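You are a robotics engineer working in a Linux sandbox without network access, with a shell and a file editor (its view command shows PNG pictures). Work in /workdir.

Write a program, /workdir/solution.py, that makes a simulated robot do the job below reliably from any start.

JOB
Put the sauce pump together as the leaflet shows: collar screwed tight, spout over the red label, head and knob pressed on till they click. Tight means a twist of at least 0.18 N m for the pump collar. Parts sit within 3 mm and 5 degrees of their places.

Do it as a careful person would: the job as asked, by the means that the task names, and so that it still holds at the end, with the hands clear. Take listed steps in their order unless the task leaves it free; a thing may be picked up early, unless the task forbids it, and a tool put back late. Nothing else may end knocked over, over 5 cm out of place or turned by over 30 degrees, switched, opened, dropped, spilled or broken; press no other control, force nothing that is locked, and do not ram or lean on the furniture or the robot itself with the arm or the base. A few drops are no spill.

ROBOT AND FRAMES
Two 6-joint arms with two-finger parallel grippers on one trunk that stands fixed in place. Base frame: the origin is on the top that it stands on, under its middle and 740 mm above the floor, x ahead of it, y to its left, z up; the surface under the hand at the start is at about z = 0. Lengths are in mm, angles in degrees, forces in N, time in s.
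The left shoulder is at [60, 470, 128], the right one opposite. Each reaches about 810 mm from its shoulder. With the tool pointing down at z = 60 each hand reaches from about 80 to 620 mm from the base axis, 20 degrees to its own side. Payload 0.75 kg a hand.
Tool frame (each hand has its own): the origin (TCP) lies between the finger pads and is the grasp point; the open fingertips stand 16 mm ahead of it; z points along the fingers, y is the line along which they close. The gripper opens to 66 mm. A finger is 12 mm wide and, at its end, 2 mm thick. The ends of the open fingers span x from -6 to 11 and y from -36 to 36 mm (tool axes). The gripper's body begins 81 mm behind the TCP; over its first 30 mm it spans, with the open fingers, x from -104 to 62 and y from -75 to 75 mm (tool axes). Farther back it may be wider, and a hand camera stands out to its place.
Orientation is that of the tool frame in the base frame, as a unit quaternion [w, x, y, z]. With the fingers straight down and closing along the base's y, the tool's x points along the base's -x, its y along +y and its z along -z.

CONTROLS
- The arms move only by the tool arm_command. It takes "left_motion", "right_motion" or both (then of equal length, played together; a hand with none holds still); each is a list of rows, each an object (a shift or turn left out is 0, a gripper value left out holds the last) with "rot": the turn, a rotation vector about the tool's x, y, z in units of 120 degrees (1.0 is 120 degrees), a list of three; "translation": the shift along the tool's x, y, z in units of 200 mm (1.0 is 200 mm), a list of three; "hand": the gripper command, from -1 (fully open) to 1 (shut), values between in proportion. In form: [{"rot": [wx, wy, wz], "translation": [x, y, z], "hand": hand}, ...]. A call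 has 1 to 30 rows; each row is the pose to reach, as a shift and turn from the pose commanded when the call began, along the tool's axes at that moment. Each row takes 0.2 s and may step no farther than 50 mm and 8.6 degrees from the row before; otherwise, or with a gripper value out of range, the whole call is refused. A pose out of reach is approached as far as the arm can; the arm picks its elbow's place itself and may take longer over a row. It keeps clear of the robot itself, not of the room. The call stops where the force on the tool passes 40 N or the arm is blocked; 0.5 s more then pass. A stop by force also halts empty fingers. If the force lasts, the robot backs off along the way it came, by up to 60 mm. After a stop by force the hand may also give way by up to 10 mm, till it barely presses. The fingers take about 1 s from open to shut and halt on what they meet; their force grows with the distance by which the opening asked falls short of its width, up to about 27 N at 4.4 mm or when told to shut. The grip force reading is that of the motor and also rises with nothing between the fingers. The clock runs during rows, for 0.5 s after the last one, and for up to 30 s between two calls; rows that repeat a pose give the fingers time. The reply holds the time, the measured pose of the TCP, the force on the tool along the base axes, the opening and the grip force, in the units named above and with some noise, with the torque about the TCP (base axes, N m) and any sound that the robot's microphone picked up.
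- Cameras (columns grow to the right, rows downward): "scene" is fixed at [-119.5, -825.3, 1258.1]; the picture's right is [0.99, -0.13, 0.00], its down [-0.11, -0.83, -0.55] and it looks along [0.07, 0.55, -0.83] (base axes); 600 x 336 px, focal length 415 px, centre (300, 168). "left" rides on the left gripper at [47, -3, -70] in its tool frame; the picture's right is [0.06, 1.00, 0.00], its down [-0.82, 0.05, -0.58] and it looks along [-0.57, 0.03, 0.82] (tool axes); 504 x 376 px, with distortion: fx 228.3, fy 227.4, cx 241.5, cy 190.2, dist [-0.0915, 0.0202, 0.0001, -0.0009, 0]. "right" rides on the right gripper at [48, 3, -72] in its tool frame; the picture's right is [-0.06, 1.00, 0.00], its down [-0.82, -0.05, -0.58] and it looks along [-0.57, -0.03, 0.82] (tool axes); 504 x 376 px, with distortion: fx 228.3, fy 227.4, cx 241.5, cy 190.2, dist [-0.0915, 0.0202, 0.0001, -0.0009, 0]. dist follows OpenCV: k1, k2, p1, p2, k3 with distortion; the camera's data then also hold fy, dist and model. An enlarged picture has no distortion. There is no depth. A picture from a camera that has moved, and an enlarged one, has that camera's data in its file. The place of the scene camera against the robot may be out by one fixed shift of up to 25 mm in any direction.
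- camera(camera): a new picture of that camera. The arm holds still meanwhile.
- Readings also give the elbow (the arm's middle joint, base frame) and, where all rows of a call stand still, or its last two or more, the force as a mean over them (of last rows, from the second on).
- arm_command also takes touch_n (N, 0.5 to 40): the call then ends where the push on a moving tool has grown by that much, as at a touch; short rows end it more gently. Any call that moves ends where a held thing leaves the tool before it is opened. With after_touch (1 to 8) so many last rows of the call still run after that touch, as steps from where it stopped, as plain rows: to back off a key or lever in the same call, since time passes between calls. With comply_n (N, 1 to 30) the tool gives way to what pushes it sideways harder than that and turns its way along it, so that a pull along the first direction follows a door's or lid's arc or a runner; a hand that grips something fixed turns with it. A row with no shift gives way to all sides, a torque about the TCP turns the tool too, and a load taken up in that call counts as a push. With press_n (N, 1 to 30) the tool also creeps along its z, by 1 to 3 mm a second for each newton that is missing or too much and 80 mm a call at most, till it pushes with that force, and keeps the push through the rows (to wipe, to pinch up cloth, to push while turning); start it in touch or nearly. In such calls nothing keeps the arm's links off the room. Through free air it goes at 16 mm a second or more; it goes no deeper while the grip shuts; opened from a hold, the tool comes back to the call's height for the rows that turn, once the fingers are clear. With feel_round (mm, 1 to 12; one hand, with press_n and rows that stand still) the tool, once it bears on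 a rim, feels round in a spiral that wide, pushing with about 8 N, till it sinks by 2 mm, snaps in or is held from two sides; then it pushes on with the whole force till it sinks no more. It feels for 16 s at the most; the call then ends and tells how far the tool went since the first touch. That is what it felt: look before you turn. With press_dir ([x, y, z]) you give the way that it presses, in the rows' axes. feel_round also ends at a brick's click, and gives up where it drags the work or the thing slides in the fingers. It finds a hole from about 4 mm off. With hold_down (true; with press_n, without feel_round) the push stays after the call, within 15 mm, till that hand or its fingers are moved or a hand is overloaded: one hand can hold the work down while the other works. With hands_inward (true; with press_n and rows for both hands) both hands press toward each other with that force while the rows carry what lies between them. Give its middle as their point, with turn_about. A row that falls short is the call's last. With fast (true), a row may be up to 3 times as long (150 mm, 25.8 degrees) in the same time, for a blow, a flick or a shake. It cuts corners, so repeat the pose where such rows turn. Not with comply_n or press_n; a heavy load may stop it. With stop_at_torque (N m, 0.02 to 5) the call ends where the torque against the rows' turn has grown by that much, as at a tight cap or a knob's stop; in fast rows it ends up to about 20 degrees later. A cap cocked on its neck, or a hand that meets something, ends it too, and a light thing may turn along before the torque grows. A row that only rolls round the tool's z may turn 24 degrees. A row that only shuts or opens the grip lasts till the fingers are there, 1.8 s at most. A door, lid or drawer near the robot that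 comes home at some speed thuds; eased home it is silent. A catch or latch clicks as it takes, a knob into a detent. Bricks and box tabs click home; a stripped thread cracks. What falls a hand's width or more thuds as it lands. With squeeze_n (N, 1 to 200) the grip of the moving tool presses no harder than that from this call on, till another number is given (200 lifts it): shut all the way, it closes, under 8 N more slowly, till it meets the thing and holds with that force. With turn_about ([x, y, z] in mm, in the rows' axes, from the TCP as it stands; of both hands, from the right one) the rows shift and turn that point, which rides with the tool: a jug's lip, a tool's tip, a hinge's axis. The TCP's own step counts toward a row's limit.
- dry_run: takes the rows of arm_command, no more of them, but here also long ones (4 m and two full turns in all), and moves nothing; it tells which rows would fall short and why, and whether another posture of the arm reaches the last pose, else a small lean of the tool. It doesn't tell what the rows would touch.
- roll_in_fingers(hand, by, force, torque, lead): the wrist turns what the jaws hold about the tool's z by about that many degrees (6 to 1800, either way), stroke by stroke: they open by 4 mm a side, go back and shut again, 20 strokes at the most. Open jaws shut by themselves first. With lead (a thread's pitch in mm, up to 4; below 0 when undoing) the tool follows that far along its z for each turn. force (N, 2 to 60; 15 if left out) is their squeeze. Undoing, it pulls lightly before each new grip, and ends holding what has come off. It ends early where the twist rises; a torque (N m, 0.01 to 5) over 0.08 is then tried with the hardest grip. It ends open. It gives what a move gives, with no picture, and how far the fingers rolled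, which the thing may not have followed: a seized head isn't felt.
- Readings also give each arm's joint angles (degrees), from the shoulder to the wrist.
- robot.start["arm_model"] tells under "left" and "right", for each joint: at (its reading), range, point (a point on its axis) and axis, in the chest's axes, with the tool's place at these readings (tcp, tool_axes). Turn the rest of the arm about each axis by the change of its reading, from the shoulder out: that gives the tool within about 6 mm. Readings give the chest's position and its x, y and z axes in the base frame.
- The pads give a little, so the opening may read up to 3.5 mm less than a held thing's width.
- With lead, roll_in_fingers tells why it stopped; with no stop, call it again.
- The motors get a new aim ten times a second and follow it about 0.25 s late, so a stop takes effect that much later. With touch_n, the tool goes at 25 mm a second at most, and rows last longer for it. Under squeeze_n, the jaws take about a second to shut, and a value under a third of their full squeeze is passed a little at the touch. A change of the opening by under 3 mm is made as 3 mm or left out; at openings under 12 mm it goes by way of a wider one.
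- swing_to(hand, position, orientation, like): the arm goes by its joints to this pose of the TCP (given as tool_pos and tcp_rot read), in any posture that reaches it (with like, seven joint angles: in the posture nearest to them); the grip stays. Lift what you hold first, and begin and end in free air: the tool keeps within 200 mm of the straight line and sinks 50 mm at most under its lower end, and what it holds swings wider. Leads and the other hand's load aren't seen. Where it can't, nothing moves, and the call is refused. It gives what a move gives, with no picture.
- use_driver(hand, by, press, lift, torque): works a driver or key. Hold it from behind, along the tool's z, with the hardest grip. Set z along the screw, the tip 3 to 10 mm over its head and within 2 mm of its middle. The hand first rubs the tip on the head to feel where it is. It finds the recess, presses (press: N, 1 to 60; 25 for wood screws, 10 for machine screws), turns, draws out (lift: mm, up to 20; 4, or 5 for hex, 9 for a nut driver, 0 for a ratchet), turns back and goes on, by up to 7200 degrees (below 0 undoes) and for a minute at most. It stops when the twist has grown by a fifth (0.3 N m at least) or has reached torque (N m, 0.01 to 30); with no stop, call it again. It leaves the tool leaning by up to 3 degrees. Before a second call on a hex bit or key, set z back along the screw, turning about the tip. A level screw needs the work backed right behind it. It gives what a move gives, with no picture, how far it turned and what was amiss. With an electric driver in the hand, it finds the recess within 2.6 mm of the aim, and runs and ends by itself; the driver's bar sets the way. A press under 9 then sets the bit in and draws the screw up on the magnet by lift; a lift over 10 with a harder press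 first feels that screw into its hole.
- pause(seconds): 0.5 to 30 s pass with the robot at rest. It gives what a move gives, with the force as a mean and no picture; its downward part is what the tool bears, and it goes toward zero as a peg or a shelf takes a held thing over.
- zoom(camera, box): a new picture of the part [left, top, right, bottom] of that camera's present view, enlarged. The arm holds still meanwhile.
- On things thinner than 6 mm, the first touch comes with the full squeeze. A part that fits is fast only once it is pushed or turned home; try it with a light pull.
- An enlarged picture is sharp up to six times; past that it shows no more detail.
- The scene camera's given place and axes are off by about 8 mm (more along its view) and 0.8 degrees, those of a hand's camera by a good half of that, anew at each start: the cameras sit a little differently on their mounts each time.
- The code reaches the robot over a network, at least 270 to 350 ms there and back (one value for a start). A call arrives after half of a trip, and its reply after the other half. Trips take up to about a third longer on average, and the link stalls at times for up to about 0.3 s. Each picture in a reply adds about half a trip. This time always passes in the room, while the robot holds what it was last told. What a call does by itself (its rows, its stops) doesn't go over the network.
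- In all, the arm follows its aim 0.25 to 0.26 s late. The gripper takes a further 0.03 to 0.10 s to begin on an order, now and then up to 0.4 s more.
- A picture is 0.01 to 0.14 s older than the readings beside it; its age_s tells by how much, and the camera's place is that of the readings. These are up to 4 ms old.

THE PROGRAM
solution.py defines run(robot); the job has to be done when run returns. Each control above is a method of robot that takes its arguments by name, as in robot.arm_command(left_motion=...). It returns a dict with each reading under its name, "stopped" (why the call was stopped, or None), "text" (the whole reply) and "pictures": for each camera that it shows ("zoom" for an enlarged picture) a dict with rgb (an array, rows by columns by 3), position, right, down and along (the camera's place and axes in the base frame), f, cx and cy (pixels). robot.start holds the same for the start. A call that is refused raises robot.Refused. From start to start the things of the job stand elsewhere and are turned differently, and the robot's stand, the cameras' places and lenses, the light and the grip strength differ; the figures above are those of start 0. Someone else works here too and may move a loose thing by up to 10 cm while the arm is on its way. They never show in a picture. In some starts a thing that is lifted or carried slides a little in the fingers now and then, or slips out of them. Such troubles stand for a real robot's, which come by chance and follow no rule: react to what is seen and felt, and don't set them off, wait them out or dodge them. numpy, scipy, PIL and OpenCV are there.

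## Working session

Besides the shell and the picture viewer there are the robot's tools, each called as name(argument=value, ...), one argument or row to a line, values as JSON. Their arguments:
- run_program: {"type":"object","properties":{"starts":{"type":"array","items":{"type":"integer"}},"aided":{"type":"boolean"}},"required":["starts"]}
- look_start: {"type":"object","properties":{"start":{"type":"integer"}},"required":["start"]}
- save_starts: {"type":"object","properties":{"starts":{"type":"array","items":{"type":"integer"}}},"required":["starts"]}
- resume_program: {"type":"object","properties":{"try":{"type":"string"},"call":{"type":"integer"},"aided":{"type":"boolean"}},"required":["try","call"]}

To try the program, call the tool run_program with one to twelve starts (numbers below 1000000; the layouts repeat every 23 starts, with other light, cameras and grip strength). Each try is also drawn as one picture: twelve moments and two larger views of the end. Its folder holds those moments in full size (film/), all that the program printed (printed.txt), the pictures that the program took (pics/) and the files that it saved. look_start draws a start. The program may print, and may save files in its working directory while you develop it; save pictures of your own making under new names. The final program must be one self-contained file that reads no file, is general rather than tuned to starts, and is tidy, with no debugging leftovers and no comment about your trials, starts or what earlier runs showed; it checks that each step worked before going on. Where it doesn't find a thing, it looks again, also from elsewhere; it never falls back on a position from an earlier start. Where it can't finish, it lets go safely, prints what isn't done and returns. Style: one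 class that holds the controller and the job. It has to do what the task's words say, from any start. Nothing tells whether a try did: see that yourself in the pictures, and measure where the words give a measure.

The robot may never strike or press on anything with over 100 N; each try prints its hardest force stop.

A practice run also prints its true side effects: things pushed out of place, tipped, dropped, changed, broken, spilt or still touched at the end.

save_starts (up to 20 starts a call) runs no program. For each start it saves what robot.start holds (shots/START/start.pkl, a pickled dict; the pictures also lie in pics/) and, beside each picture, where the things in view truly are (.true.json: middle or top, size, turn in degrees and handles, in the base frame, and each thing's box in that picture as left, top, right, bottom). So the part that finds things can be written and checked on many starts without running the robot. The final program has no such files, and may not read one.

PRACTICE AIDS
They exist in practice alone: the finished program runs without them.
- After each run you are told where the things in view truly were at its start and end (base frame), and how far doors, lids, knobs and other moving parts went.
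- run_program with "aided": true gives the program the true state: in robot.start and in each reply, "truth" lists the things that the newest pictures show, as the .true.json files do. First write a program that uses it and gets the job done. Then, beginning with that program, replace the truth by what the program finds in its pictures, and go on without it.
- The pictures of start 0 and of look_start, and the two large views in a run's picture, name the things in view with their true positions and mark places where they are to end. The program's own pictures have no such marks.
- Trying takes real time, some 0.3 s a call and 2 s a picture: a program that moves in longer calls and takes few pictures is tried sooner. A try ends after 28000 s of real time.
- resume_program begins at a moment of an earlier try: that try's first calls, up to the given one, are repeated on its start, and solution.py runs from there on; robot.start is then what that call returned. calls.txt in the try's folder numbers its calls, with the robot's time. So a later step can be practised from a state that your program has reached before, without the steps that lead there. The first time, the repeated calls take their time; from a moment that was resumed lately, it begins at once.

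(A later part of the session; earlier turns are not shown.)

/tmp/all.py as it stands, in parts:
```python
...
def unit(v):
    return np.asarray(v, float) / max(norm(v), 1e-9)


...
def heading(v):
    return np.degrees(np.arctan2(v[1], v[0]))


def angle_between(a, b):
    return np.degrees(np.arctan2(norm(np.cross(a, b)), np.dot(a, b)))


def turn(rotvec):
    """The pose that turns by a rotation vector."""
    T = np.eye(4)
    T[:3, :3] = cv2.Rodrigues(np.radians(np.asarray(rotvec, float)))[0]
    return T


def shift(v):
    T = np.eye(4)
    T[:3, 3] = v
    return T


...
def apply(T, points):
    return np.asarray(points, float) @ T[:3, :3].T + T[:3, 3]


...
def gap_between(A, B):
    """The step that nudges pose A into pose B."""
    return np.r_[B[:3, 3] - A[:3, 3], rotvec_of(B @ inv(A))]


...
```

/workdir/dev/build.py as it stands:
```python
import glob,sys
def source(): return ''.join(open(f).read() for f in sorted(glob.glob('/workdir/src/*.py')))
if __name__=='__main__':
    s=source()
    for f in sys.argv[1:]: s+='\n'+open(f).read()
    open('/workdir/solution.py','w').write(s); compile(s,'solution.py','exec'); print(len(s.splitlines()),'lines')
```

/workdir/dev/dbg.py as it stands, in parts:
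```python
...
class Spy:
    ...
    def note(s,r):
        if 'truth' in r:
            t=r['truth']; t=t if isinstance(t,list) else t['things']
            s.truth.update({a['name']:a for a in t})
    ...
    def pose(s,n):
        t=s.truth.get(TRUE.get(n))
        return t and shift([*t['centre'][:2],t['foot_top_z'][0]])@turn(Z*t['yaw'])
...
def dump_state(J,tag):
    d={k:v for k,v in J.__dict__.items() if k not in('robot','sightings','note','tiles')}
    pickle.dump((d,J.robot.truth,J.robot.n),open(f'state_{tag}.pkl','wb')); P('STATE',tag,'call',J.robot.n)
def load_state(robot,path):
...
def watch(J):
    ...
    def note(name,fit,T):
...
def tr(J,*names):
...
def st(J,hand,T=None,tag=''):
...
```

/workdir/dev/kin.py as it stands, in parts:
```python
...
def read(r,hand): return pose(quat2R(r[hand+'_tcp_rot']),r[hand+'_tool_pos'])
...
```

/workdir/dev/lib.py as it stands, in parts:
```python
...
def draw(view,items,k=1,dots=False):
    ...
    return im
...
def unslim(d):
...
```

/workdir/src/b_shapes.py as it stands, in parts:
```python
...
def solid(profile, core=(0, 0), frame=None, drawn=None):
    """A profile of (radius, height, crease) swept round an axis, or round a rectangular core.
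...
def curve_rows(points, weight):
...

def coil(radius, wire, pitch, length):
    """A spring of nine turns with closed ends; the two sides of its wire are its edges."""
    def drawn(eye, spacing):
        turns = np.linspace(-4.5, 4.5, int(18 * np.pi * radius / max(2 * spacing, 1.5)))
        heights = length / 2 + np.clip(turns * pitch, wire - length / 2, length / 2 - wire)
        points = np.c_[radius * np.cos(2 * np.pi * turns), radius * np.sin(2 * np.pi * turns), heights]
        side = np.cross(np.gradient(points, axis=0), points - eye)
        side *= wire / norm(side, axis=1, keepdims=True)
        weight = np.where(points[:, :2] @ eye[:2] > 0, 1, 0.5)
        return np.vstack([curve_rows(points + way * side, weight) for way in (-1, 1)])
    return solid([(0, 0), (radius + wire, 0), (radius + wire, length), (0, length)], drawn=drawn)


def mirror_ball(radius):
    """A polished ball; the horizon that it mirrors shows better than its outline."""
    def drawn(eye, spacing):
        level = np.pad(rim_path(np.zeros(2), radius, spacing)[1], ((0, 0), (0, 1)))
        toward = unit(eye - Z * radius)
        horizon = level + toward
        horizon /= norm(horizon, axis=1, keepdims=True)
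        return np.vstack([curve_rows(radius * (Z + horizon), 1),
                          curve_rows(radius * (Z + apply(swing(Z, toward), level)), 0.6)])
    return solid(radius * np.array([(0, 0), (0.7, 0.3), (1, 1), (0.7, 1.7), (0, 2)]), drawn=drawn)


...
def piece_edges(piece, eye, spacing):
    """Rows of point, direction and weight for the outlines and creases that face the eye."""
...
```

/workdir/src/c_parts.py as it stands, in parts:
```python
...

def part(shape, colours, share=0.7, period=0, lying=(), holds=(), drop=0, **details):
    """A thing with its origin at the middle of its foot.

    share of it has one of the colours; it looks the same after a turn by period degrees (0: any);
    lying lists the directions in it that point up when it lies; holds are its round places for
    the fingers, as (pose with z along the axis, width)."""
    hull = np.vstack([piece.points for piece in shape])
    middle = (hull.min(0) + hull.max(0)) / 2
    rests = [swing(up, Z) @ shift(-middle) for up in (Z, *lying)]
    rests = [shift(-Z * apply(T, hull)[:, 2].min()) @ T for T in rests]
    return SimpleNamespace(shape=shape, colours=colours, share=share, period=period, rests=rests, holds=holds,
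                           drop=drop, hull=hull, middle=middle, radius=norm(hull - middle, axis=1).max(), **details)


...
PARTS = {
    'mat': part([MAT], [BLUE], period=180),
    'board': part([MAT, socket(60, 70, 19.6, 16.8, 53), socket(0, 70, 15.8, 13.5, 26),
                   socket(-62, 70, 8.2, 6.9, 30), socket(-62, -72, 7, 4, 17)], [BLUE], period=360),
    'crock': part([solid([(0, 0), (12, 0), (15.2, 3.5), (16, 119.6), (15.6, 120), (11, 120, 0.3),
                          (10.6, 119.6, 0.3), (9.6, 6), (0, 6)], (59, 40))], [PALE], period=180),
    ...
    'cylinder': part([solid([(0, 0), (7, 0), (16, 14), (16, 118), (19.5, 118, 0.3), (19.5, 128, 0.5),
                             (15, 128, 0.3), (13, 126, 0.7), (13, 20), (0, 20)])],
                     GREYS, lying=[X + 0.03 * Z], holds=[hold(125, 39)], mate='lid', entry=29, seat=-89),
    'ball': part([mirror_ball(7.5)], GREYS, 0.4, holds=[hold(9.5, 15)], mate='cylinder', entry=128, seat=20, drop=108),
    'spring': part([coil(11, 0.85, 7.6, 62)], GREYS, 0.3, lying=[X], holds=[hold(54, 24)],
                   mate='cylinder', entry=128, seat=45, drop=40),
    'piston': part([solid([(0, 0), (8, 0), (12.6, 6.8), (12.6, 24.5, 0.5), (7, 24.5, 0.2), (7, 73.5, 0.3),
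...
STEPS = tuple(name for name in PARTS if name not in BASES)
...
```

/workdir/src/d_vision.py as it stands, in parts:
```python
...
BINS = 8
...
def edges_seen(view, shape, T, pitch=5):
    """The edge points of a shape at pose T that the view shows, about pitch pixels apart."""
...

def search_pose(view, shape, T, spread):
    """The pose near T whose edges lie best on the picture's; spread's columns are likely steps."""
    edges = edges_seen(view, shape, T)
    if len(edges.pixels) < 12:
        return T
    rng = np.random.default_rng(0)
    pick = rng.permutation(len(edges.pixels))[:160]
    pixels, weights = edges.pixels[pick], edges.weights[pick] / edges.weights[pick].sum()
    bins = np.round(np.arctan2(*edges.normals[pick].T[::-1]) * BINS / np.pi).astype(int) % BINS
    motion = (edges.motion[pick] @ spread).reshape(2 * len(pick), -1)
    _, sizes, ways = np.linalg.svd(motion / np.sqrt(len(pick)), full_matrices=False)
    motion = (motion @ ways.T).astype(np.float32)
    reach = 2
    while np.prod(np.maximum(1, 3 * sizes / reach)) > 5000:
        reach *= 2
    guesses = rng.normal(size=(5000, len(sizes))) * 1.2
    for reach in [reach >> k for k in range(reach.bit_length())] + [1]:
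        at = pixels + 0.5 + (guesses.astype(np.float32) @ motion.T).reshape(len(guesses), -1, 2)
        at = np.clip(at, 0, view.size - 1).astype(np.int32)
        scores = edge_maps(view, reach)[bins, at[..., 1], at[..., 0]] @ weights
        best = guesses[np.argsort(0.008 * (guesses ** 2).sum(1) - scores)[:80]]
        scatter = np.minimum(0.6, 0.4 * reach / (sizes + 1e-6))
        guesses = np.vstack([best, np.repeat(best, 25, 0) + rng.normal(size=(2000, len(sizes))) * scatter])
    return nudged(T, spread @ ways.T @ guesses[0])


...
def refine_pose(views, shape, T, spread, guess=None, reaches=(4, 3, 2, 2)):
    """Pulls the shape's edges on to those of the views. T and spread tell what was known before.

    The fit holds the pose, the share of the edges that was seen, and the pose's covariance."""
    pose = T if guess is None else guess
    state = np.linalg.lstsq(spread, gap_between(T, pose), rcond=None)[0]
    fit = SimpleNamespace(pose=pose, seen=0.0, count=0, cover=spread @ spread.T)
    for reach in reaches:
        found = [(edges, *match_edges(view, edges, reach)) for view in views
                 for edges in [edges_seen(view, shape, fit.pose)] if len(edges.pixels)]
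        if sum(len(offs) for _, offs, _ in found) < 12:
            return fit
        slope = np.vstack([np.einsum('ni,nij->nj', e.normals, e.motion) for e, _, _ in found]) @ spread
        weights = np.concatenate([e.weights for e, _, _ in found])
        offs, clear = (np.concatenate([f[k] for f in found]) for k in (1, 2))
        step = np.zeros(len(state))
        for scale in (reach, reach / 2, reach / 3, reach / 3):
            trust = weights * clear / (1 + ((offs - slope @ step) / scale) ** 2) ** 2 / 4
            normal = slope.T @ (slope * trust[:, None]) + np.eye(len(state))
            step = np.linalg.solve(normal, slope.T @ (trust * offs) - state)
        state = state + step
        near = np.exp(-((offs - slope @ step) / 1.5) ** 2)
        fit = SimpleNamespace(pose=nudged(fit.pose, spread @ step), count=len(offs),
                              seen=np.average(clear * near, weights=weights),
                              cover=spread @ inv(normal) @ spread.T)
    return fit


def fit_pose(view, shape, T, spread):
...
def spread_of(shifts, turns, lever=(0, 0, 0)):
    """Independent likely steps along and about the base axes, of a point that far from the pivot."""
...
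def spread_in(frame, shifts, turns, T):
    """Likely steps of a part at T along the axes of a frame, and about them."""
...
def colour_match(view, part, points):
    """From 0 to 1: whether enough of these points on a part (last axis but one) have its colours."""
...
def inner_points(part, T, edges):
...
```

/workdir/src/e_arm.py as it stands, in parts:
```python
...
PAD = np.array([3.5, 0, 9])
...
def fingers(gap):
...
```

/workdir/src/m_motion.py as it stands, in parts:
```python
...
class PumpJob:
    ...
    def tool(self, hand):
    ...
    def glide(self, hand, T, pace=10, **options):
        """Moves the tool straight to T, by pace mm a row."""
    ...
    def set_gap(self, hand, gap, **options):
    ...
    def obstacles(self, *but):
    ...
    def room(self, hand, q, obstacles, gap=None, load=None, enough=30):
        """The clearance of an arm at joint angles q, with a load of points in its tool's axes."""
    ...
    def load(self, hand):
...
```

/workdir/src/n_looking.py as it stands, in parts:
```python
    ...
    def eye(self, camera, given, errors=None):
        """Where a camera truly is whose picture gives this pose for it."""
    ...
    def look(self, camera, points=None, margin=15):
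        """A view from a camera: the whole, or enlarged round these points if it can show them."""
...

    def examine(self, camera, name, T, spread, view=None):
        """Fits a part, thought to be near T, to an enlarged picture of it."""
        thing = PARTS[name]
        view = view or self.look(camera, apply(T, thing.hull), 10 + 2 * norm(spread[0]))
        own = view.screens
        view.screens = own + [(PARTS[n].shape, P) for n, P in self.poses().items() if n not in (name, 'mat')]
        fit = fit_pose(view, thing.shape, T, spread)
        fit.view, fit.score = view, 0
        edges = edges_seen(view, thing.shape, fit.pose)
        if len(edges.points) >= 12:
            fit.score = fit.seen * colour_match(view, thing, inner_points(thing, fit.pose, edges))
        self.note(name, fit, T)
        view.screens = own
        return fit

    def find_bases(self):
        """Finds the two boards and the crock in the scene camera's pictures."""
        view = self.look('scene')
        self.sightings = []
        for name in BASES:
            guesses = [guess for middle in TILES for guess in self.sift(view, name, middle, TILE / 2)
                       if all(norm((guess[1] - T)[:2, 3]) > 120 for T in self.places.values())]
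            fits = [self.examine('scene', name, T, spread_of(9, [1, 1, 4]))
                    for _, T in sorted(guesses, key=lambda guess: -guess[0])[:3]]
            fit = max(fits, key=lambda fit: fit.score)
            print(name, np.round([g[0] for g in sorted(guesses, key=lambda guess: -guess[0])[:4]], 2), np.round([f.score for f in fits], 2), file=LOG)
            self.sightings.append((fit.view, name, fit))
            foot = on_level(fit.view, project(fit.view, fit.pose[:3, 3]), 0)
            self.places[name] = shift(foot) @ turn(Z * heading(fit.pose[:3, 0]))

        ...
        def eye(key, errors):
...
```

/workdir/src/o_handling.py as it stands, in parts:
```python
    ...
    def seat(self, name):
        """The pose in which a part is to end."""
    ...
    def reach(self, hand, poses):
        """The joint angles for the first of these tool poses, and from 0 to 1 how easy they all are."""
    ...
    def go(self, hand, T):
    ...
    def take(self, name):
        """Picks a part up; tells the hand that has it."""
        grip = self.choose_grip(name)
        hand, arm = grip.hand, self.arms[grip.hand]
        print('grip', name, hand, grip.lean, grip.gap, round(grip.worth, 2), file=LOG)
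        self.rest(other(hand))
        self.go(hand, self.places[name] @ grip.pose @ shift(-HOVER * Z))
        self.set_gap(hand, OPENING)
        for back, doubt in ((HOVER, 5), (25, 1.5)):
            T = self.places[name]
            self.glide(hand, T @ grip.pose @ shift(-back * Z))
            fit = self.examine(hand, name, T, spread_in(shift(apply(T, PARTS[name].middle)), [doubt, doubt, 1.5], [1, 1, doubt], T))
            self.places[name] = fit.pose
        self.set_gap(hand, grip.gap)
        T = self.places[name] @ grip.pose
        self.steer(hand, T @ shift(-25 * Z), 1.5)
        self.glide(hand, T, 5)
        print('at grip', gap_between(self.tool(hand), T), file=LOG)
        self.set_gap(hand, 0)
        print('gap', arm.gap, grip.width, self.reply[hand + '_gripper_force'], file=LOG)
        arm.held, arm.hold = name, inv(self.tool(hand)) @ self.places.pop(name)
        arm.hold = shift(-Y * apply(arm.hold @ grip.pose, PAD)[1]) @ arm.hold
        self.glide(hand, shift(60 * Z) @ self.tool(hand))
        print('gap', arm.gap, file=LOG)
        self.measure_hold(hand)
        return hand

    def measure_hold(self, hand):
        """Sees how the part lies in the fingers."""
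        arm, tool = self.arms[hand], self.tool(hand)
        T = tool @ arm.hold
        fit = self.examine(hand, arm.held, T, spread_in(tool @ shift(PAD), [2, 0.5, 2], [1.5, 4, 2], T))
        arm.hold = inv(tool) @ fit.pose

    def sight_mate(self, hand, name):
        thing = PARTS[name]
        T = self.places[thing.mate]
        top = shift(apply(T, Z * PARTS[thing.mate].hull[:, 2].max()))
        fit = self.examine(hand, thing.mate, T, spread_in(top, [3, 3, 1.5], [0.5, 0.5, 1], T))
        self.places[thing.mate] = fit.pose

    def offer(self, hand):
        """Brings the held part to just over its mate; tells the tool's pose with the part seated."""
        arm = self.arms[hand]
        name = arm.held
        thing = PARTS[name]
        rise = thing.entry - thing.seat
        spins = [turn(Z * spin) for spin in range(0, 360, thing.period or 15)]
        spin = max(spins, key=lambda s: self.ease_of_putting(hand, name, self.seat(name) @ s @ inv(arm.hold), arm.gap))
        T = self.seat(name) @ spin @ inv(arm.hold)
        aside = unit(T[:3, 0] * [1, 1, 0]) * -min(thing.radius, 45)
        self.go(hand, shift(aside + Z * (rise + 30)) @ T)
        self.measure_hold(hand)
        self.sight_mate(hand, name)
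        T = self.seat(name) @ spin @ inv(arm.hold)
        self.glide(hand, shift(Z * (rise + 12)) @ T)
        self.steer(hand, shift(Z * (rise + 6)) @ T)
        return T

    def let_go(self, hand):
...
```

View /workdir/tmp/m1.png

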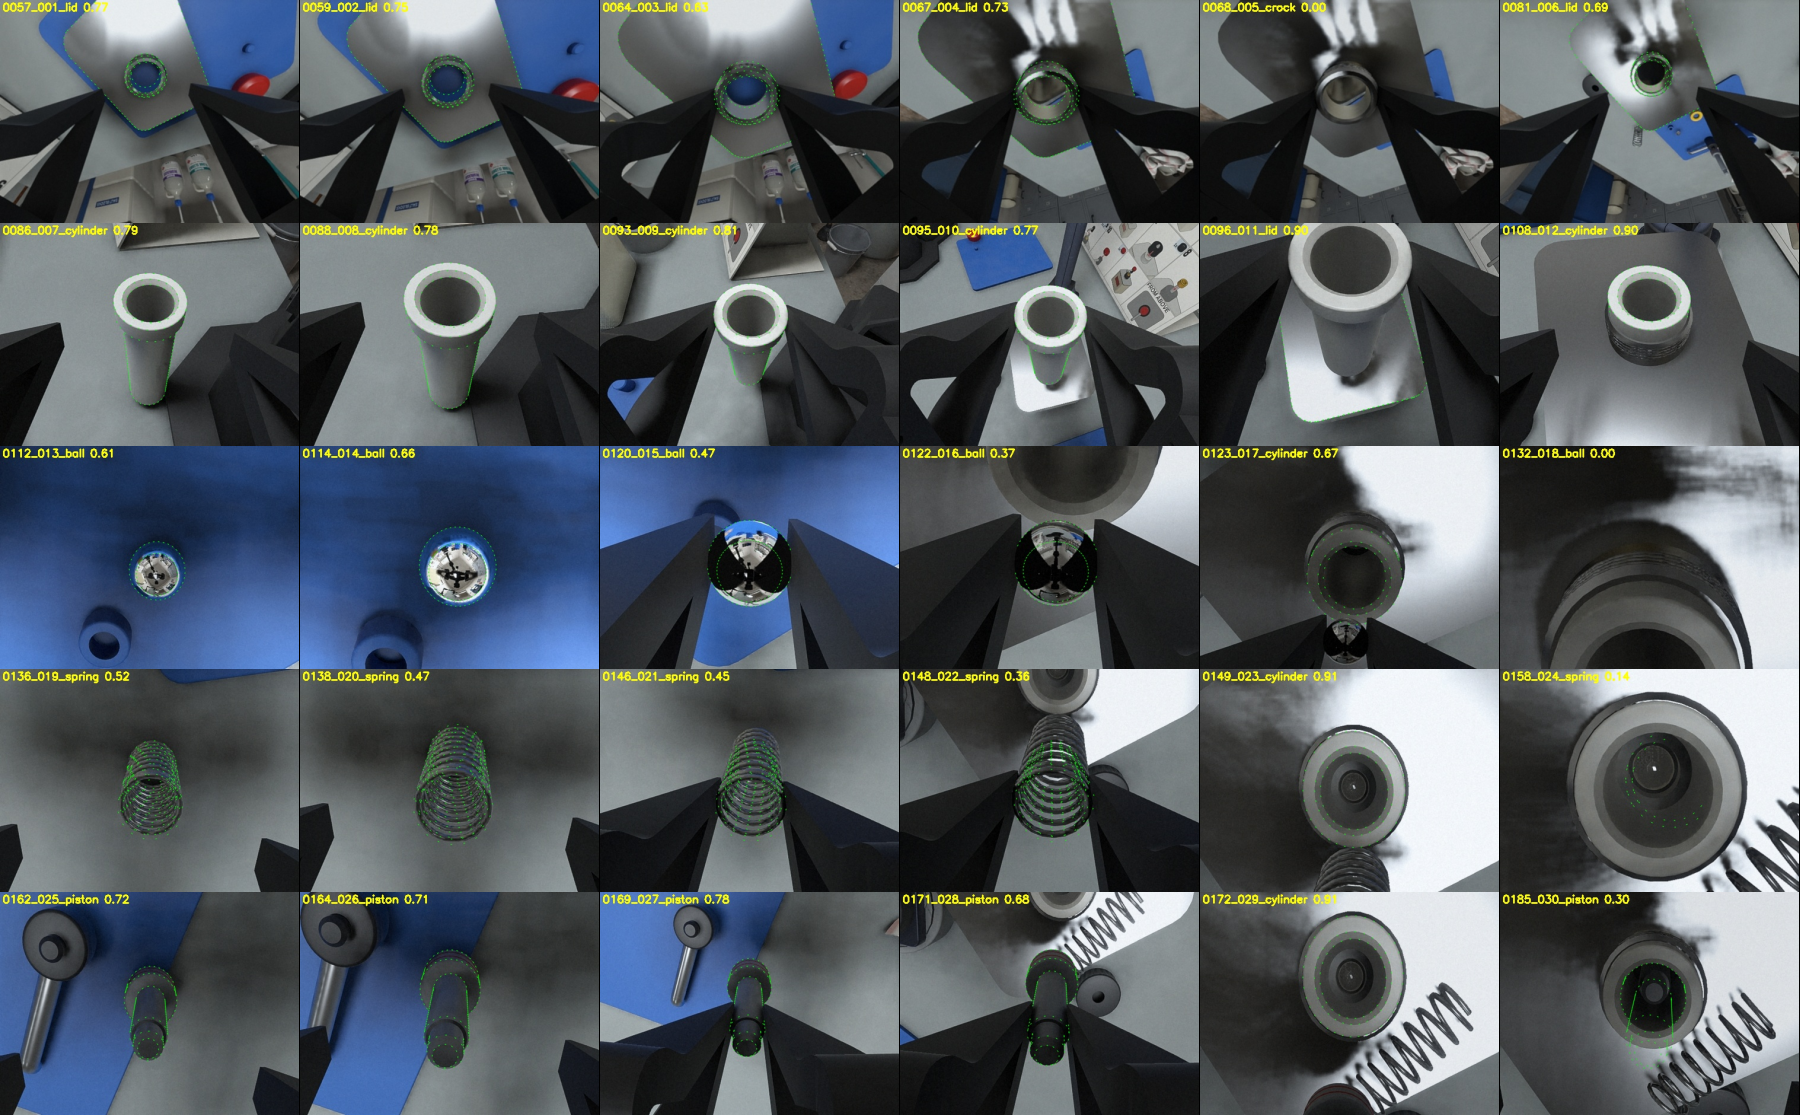

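```bash
cd /workdir; cat > tmp/d2.py <<'E'
exec(open('/workdir/dev/lib.py').read()); import time
ims=[]
for f in sorted(glob.glob('runs/016_start6/fits/*spring.pkl'))[:4]:
    d,name,T,P,poses,t=pickle.load(open(f,'rb')); v=unslim(d); c=np.array(t['centre'])
    held=d['gap']<40
    if f.endswith('022_spring.pkl'): T=v.tool@hold0
    if f.endswith('021_spring.pkl'): hold0=inv(v.tool)@T
    sp=spread_in(v.tool@shift(PAD),[2,.5,2],[1.5,4,2],T) if held else spread_in(shift(apply(T,Z*31)),[5,5,1.5],[1,1,5],T)
    out=[]; t0=time.time()
    for ph in range(0,360,30):
        fit=fit_pose(v,PARTS['spring'].shape,T@turn(Z*ph),sp); out.append((fit.seen,fit.pose))
    print(f[-20:],'%.1fs'%(time.time()-t0),t['tilt'],t['yaw'],heading(T[:3,0]))
    for s,P in out: print('   %.2f'%s,(apply(P,Z*31)-c).round(1),'%.1f'%angle_between(Z,P[:3,2]),round(heading(P[:3,0])))
    ims.append(draw(v,[(PARTS['spring'].shape,max(out,key=lambda o:o[0])[1],(0,255,0))],2))
cv2.imwrite('tmp/m1.png',np.vstack([np.hstack(ims[:2]),np.hstack(ims[2:])])[::1,::1])
E
python3 tmp/d2.py
```

```text
/0136_019_spring.pkl 0.7s 0 -175.0 -175.0
   0.52 [ 0.8 -0.1  0.3] 0.4 -175
   0.41 [ 2.3 -2.6 -0. ] 1.0 -145
   0.48 [ 1.2 -0.1 -0.4] 0.7 -115
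   0.50 [0.2 0.7 0.4] 0.6 -85
   0.48 [ 1.  -0.9 -0.2] 0.1 -55
   0.49 [ 0.8 -0.3 -0.3] 0.1 -25
   0.51 [ 0.5  0.3 -1.1] 0.2 5
   0.49 [ 0.6  0.4 -0.5] 0.2 35
   0.49 [ 0.3  0.8 -0.1] 0.6 65
   0.46 [ 2.3 -1.1 -0.1] 0.8 95
   0.52 [ 0.7  0.  -0.1] 0.1 125
   0.51 [0.9 0.1 0.2] 0.2 155
/0138_020_spring.pkl 0.7s 0 -175.0 -174.94906273097513
   0.45 [ 1.2 -0.3  0.5] 0.5 -175
   0.48 [ 0.6 -0.3  1.4] 0.5 -145
   0.51 [0.  0.7 0.1] 0.4 -115
   0.51 [0.5 0.1 1. ] 0.1 -85
   0.49 [ 0.9 -0.1  0.2] 0.5 -55
   0.50 [-0.2  1.1  0.1] 0.2 -25
   0.51 [ 0.4  0.2 -0.3] 0.4 5
   0.50 [-0.   0.7  0.4] 0.9 35
   0.48 [ 0.1  0.6 -0.9] 0.1 65
   0.49 [ 0.2  0.6 -0.7] 0.2 95
   0.50 [ 0.3  0.5 -0.4] 0.3 125
   0.48 [ 0.7 -0.3  0.5] 0.3 155
/0146_021_spring.pkl 0.5s 1 -175.0 -174.64990578040542
   0.45 [ 0.9 -0.4 -0.1] 1.1 -174
   0.46 [ 1.1 -0.5  0.1] 1.0 -144
   0.40 [ 3.8 -3.5  0. ] 6.9 -115
   0.40 [ 3.1 -3.   0.6] 5.4 -85
   0.42 [ 2.4 -1.6 -0.3] 1.3 -55
   0.42 [ 3.4 -2.5 -0.1] 6.6 -24
   0.44 [ 2.3 -1.   0.6] 1.1 5
   0.39 [ 2.9 -2.4  0.3] 1.3 35
   0.41 [ 3.5 -3.4 -0.5] 6.3 65
   0.43 [ 2.  -1.2 -0.5] 3.1 96
   0.45 [ 1.8 -1.3  0.6] 2.5 126
   0.42 [ 2.6 -2.5  0.9] 6.0 156
/0148_022_spring.pkl 0.6s 6 160.0 159.92229547707274
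   0.43 [0.3 1.3 0.2] 2.6 160
   0.42 [0.  2.4 2.5] 3.7 -170
   0.37 [ 1.1 -1.1  0.4] 2.5 -140
   0.47 [-0.1  2.1 -0.7] 5.6 -110
   0.45 [ 0.1  1.8 -0.6] 6.0 -80
   0.49 [-0.1  1.9  0.3] 5.6 -50
   0.46 [0.  1.7 0.4] 5.7 -20
   0.44 [0.2 1.4 0.5] 6.1 10
   0.39 [ 0.9  0.  -1.1] 3.5 40
   0.44 [-0.2  3.   1.3] 4.0 70
   0.45 [-0.1  2.1 -0.2] 5.1 100
   0.44 [-0.   2.5  1.4] 3.7 130
```

View /workdir/tmp/m1.png

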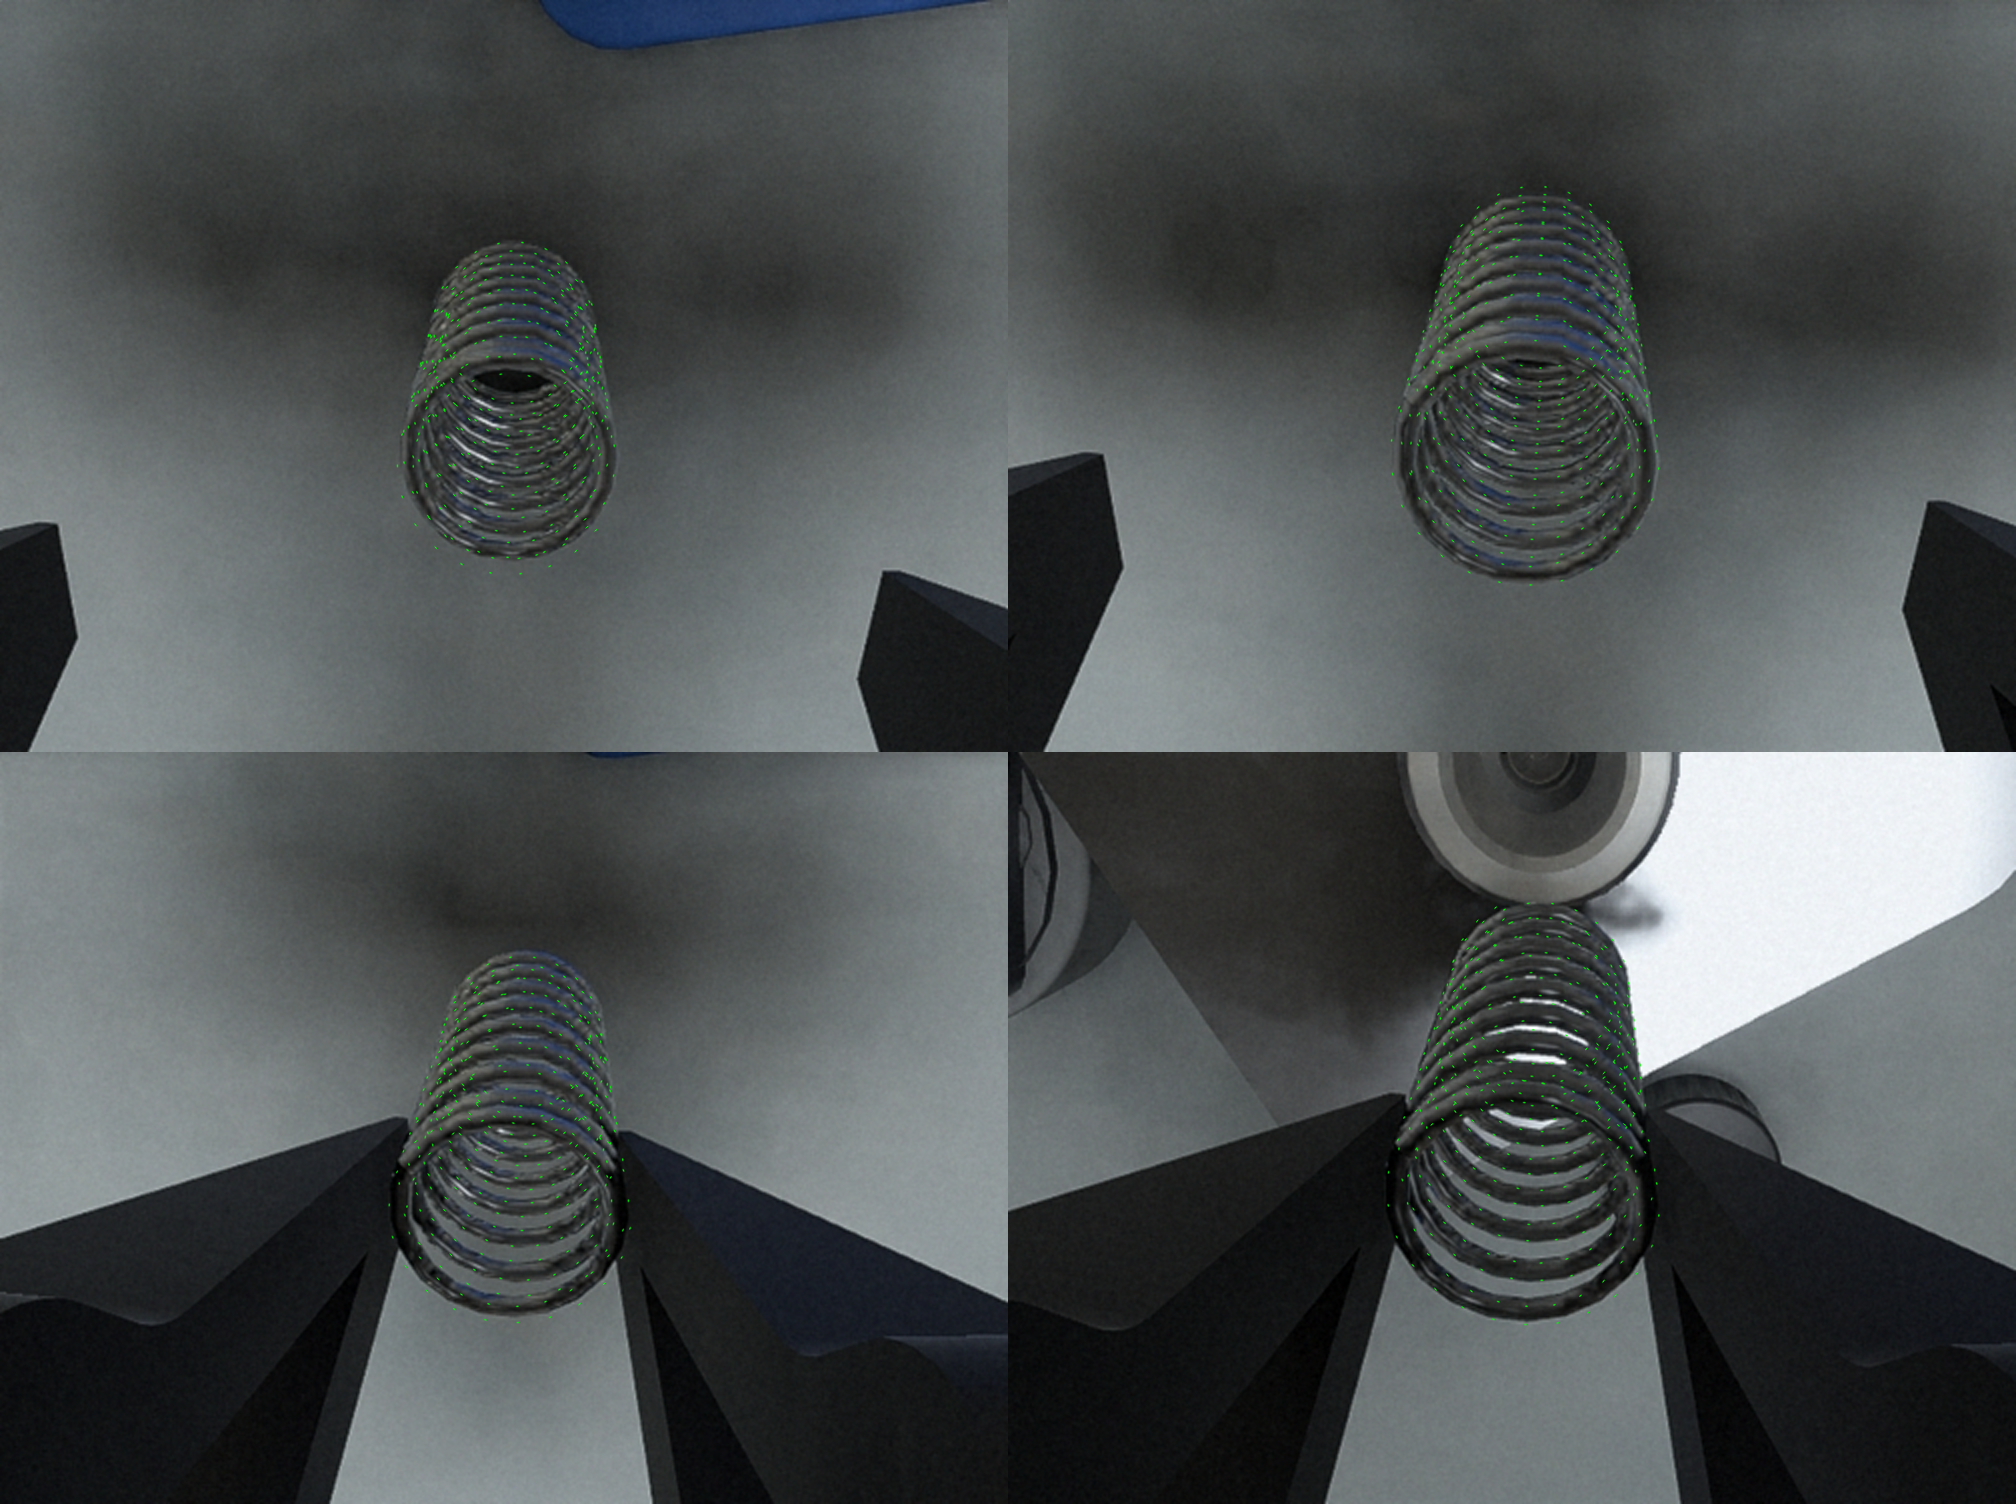

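```bash
cd /workdir; python3 - <<'E'
p='src/b_shapes.py'; s=open(p).read()
old=s[s.index("def coil("):s.index("def mirror_ball")]
new='''def coil(radius, wire, pitch, length):
    """A spring of nine turns. Its edges are its wire's and its outline; any just beyond count against it."""
    outer = radius + wire
    profile = [(0, 0), (outer, 0), (outer, length), (0, length)]
    outline = solid([(0, wire), (outer, wire, 1), (outer, length - wire, 1), (0, length - wire)])
    beyond = solid([(0, -6), (outer + 0.5, -6), (outer + 2.5, -4), (outer + 2.5, length + 4),
                    (outer + 0.5, length + 6), (0, length + 6)])

    def drawn(eye, spacing):
        turns = np.linspace(-4.5, 4.5, int(18 * np.pi * radius / max(2 * spacing, 1.5)))
        heights = length / 2 + np.clip(turns * pitch, wire - length / 2, length / 2 - wire)
        points = np.c_[radius * np.cos(2 * np.pi * turns), radius * np.sin(2 * np.pi * turns), heights]
        side = np.cross(np.gradient(points, axis=0), points - eye)
        side *= wire / norm(side, axis=1, keepdims=True)
        sideways = norm(unit(eye - Z * length / 2)[:2]) ** 2
        weight = np.where(points[:, :2] @ eye[:2] > 0, 1, 0.5) * sideways
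        return np.vstack([curve_rows(points + way * side, weight) for way in (-1, 1)]
                         + [piece_edges(piece, eye, spacing) * np.r_[np.ones(6), worth]
                            for piece, worth in ((outline, 1 - 0.6 * sideways), (beyond, -0.6))])
    return solid(profile, drawn=drawn)


'''
s=s.replace(old,new); open(p,'w').write(s)
p='src/d_vision.py'; s=open(p).read()
s=s.replace('''def search_pose(''','''def draw_from(edges, count, rng):
    """Some of the edge points, drawn by their weights, with their shares and the bins of their directions."""
    sizes = np.abs(edges.weights)
    pick = np.searchsorted(np.cumsum(sizes), (rng.permutation(count) + 0.5) * sizes.sum() / count)
    signs = np.sign(edges.weights[pick])
    bins = np.round(np.arctan2(*edges.normals[pick].T[::-1]) * BINS / np.pi).astype(int) % BINS
    return pick, signs / max(1, (signs > 0).sum()), bins


def search_pose(''')
s=s.replace('''    pick = rng.permutation(len(edges.pixels))[:160]
    pixels, weights = edges.pixels[pick], edges.weights[pick] / edges.weights[pick].sum()
    bins = np.round(np.arctan2(*edges.normals[pick].T[::-1]) * BINS / np.pi).astype(int) % BINS
''','''    pick, weights, bins = draw_from(edges, 160, rng)
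    pixels = edges.pixels[pick]
''')
s=s.replace("trust = weights * clear /","trust = np.maximum(weights, 0) * clear /")
s=s.replace("seen=np.average(clear * near, weights=weights),","seen=clear * near @ weights / max(1, weights[weights > 0].sum()),")
open(p,'w').write(s)
E
sed -i 's/range(0,360,30)/range(0,360,60)/' tmp/d2.py; sed -i 's/,2))$/,1))/' tmp/d2.py; python3 tmp/d2.py
```

```text
/0136_019_spring.pkl 0.4s 0 -175.0 -175.0
   0.64 [ 0.5  0.4 -0.7] 1.1 -175
   0.64 [ 0.5  0.4 -0.7] 1.1 -115
   0.64 [ 0.5  0.4 -0.7] 1.1 -55
   0.64 [ 0.5  0.4 -0.7] 1.1 5
   0.65 [ 0.5  0.4 -0.7] 1.1 65
   0.64 [ 0.5  0.4 -0.7] 1.1 125
/0138_020_spring.pkl 0.4s 0 -175.0 -174.94906273097513
   0.68 [ 0.3  0.3 -0.6] 1.1 -175
   0.69 [ 0.3  0.3 -0.7] 1.1 -115
   0.67 [ 0.3  0.3 -0.6] 1.1 -55
   0.68 [ 0.3  0.3 -0.6] 1.1 5
   0.69 [ 0.3  0.3 -0.7] 1.1 65
   0.67 [ 0.3  0.3 -0.6] 1.1 125
/0146_021_spring.pkl 0.4s 1 -175.0 -174.64990578040542
   0.50 [ 2.1 -1.  -1.8] 1.5 -174
   0.51 [ 1.8 -0.7 -1.8] 1.0 -114
   0.51 [ 1.9 -0.7 -1.9] 1.1 -54
   0.52 [ 2.  -1.4 -2.1] 1.5 6
   0.55 [ 2.1 -1.5 -1.5] 3.1 66
   0.51 [ 1.9 -0.7 -1.9] 1.2 126
/0148_022_spring.pkl 0.4s 6 160.0 159.92229547707274
   0.61 [-0.1  1.7 -0.2] 4.6 160
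   0.62 [-0.1  1.7 -0.2] 4.5 -140
   0.61 [ 0.1  1.4 -1.3] 5.3 -80
   0.62 [-0.1  1.7 -0.2] 4.6 -20
   0.61 [-0.1  1.7 -0.1] 4.5 40
   0.62 [-0.1  1.7 -0.2] 4.6 100
```

```bash
cd /workdir; python3 - <<'E'
p='src/n_looking.py'; s=open(p).read()
old=s[s.index("    def examine("):s.index("    def find_bases")]
new='''    def screens(self, *but):
        return [(PARTS[name].shape, T) for name, T in self.poses().items() if name not in ('mat', *but)]

    def examine(self, camera, name, T, spread):
        """Fits a part, thought to be near T, to an enlarged picture; farther off only if that is clearly better."""
        thing = PARTS[name]
        view = self.look(camera, apply(T, thing.hull), 10 + 2 * norm(spread[0]))
        view.screens = view.screens + self.screens(name)
        fits = []
        for phase, (width, handicap) in itertools.product(thing.phases, ((1, 0), (3, 0.07))):
            fit = fit_pose(view, thing.shape, T @ turn(Z * phase), spread * width)
            edges = edges_seen(view, thing.shape, fit.pose)
            fit.view, fit.pose, fit.score = view, fit.pose @ turn(-Z * phase), 0
            if len(edges.points) >= 12:
                fit.score = fit.seen * colour_match(view, thing, inner_points(thing, fit.pose, edges)) - handicap
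            fits.append(fit)
        fit = max(fits, key=lambda fit: fit.score)
        self.note(name, fit, T)
        return fit

    def shown(self, hand, tool, name):
        """How much of a part's edges, in pixels, the hand's camera would show with the tool at that pose."""
        arm, lens = self.arms[hand], self.lenses[hand]
        screens = [(fingers(arm.gap), tool)] + self.screens(name, arm.held)
        if arm.held:
            screens.append((PARTS[arm.held].shape, tool @ arm.hold))
        view = SimpleNamespace(pose=tool @ arm.mount, f=lens['f'], centre=np.array([lens['cx'], lens['cy']]),
                               size=np.array(lens['rgb'].shape[1::-1]), screens=screens)
        return 5 * np.maximum(edges_seen(view, PARTS[name].shape, self.places[name]).weights, 0).sum()

'''
s=s.replace(old,new); open(p,'w').write(s)
p='src/c_parts.py'; s=open(p).read()
s=s.replace("holds=(), drop=0, **details):","holds=(), drop=0, phases=(0,), **details):").replace("drop=drop, hull=hull,","drop=drop, phases=phases, hull=hull,")
s=s.replace("entry=128, seat=45, drop=40)","entry=128, seat=30, drop=55, phases=(0, 90, 180, 270))").replace("entry=128, seat=20, drop=108)","entry=128, seat=11.5, drop=116)")
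s=s.replace("(13, 20), (0, 20)])]","(13, 30), (9, 30), (9, 14), (0, 11)])]")
open(p,'w').write(s)
p='src/o_handling.py'; s=open(p).read()
s=s.replace('''        aside = unit(T[:3, 0] * [1, 1, 0]) * -min(thing.radius, 45)
        self.go(hand, shift(aside + Z * (rise + 30)) @ T)
''','''        self.go(hand, self.outlook(hand, thing.mate, shift(Z * (rise + 25)) @ T))
''')
s=s.replace('''    def offer(self, hand):''','''    def outlook(self, hand, name, T):
        """A free pose of the tool near T from which its camera sees much of a part."""
        options = [(0, T)]
        for ahead, across, up in itertools.product((0, -25, -50, -110, 25, 50), (0, -30, 30), (0, 50)):
            step = apply(turn(Z * (heading(T[:3, 1]) - 90)), [ahead, across, up]) * np.sign(1)
            q, ease = self.reach(hand, [shift(step) @ T])
            if ease > 0.2 and self.room(hand, q, self.obstacles(), load=self.load(hand), enough=15) > 14:
                options.append((self.shown(hand, shift(step) @ T, name) / (1 + norm(step) / 150), shift(step) @ T))
        return max(options, key=lambda option: option[0])[1]

    def offer(self, hand):''').replace("(0, -25, -50, -110, 25, 50)","(0, 25, 50, 110, -25, -50)").replace(" * np.sign(1)","")
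s=s.replace("[doubt, doubt, 1.5], [1, 1, doubt], T)","[doubt, doubt, 1], [0.6, 0.6, doubt], T)")
s=s.replace("[2, 0.5, 2], [1.5, 4, 2], T)","[1, 0.4, 0.7], [1, 2, 1.5], T)").replace("[3, 3, 1.5], [0.5, 0.5, 1], T)","[2.5, 2.5, 1], [0.4, 0.4, 1], T)")
s=s.replace("        arm.hold = inv(tool) @ fit.pose\n","""        arm.hold = inv(tool) @ fit.pose
        if arm.held == 'ball':
            arm.hold = inv(tool) @ shift(apply(fit.pose, Z * 7.5) - apply(T, Z * 7.5)) @ T
""")
s=s.replace("self.glide(hand, shift(Z * (rise + 12)) @ T)","self.go(hand, shift(Z * (rise + 25)) @ T)\n        self.glide(hand, shift(Z * (rise + 6)) @ T)")
open(p,'w').write(s)
E
cat > tmp/x6.py <<'E'
def run(robot):
    robot=Spy(robot); J=load_state(robot,'/workdir/runs/016_start6/state_ball.pkl'); watch(J); J.keep=1
    J.places['ball']=J.seat('ball')
    for name in STEPS[3:5]:
        thing=PARTS[name]
        t=time.process_time(); hand=J.take(name); T=J.offer(hand); rise=thing.entry-thing.seat; P('cpu',time.process_time()-t)
        st(J,hand,shift(Z*(rise+6))@T,'over'); tr(J,name,thing.mate)
        for h in sorted({max(rise-d,thing.drop) for d in (4,10,20,40,80,200)},reverse=True):
            G=shift(Z*h)@T; J.glide(hand,G,3 if rise-h<25 else 6); st(J,hand,G,f'h{h}')
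            if gap_between(G,J.tool(hand))[2]>6: break
        J.let_go(hand); J.done.append(name); J.places[name]=J.seat(name) if thing.drop else J.places[name]
        J.set_gap(hand,66)
        J.go(hand,J.outlook(hand,name,J.tool(hand)))
        J.places[name]=J.examine(hand,name,J.places[name],spread_of([1,1,4],1)).pose; tr(J,name,thing.mate,'crock')
        dump_state(J,name)
    name='collar'; thing=PARTS[name]
    hand=J.take(name); T=J.offer(hand); rise=thing.entry-thing.seat
    st(J,hand,shift(Z*(rise+6))@T,'over'); tr(J,name,thing.mate); dump_state(J,'over'); pickle.dump(T,open('T.pkl','wb'))
    for h in (rise-8,rise-16,rise-25,rise-40,15,8,4):
        G=shift(Z*h)@T; J.glide(hand,G,3); st(J,hand,G,f'h{h}'); tr(J,name,'piston'); J.look(hand)
E
python3 dev/build.py dev/dbg.py tmp/x6.py
```

```text
1396 lines
```

resume_program(
  try="016_start6",
  call=132,
  aided=true,
)

```text
start 6: the program ran to its end; ended at 505 s after 88 calls; force stops 0; side effects: sauce pump collar is still touched; picture: runs/017_start6/film.png
truly, at the start (base frame, mm): sauce crock middle [150.0, 52.0, 60.0], turned 41.0 degrees; crock lid middle [-129.0, -205.0, 23.0], turned 53.0 degrees; pump cylinder middle [117.0, 360.0, 64.0], turned -116.0 degrees; valve ball middle [330.0, 155.0, 16.0], turned 140.0 degrees; pump spring middle [340.0, 46.0, 31.0], turned -175.0 degrees; pump piston middle [387.0, 284.0, 51.0], turned 111.0 degrees; portion ring middle [267.0, 182.0, 15.0], turned 45.0 degrees; pump collar middle [223.0, -51.0, 13.0], turned -101.0 degrees; spout head middle [372.0, 233.0, 28.0], turned 45.0 degrees; pump knob middle [-103.0, -340.0, 17.0], turned -35.0 degrees; blue peg board middle [311.0, 226.0, 27.0], turned 45.0 degrees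; glass cloth middle [432.0, 489.0, 24.0], its own corners [[409.0, 392.0, 13.0], [349.0, 513.0, 1.0], [442.0, 507.0, 58.0], [584.0, 455.0, 2.0]], 25% lying open
truly, at the end (base frame, mm): sauce crock middle [151.0, 52.0, 60.0], turned 41.0 degrees; crock lid middle [151.0, 53.0, 127.0], turned -139.0 degrees; pump cylinder middle [150.0, 53.0, 87.0], turned -129.0 degrees; pump piston middle [150.0, 54.0, 172.0], turned 48.0 degrees; portion ring middle [267.0, 182.0, 15.0], turned 45.0 degrees; pump collar middle [150.0, 54.0, 152.0], turned -93.0 degrees; spout head middle [372.0, 233.0, 28.0], turned 45.0 degrees; pump knob middle [-103.0, -340.0, 17.0], turned -35.0 degrees; blue peg board middle [311.0, 226.0, 27.0], turned 45.0 degrees; sauce pump leaflet middle [-229.0, 121.0, 133.0], turned 48.0 degrees; blue lid board middle [-95.0, -230.0, 8.0], turned 53.0 degrees
```

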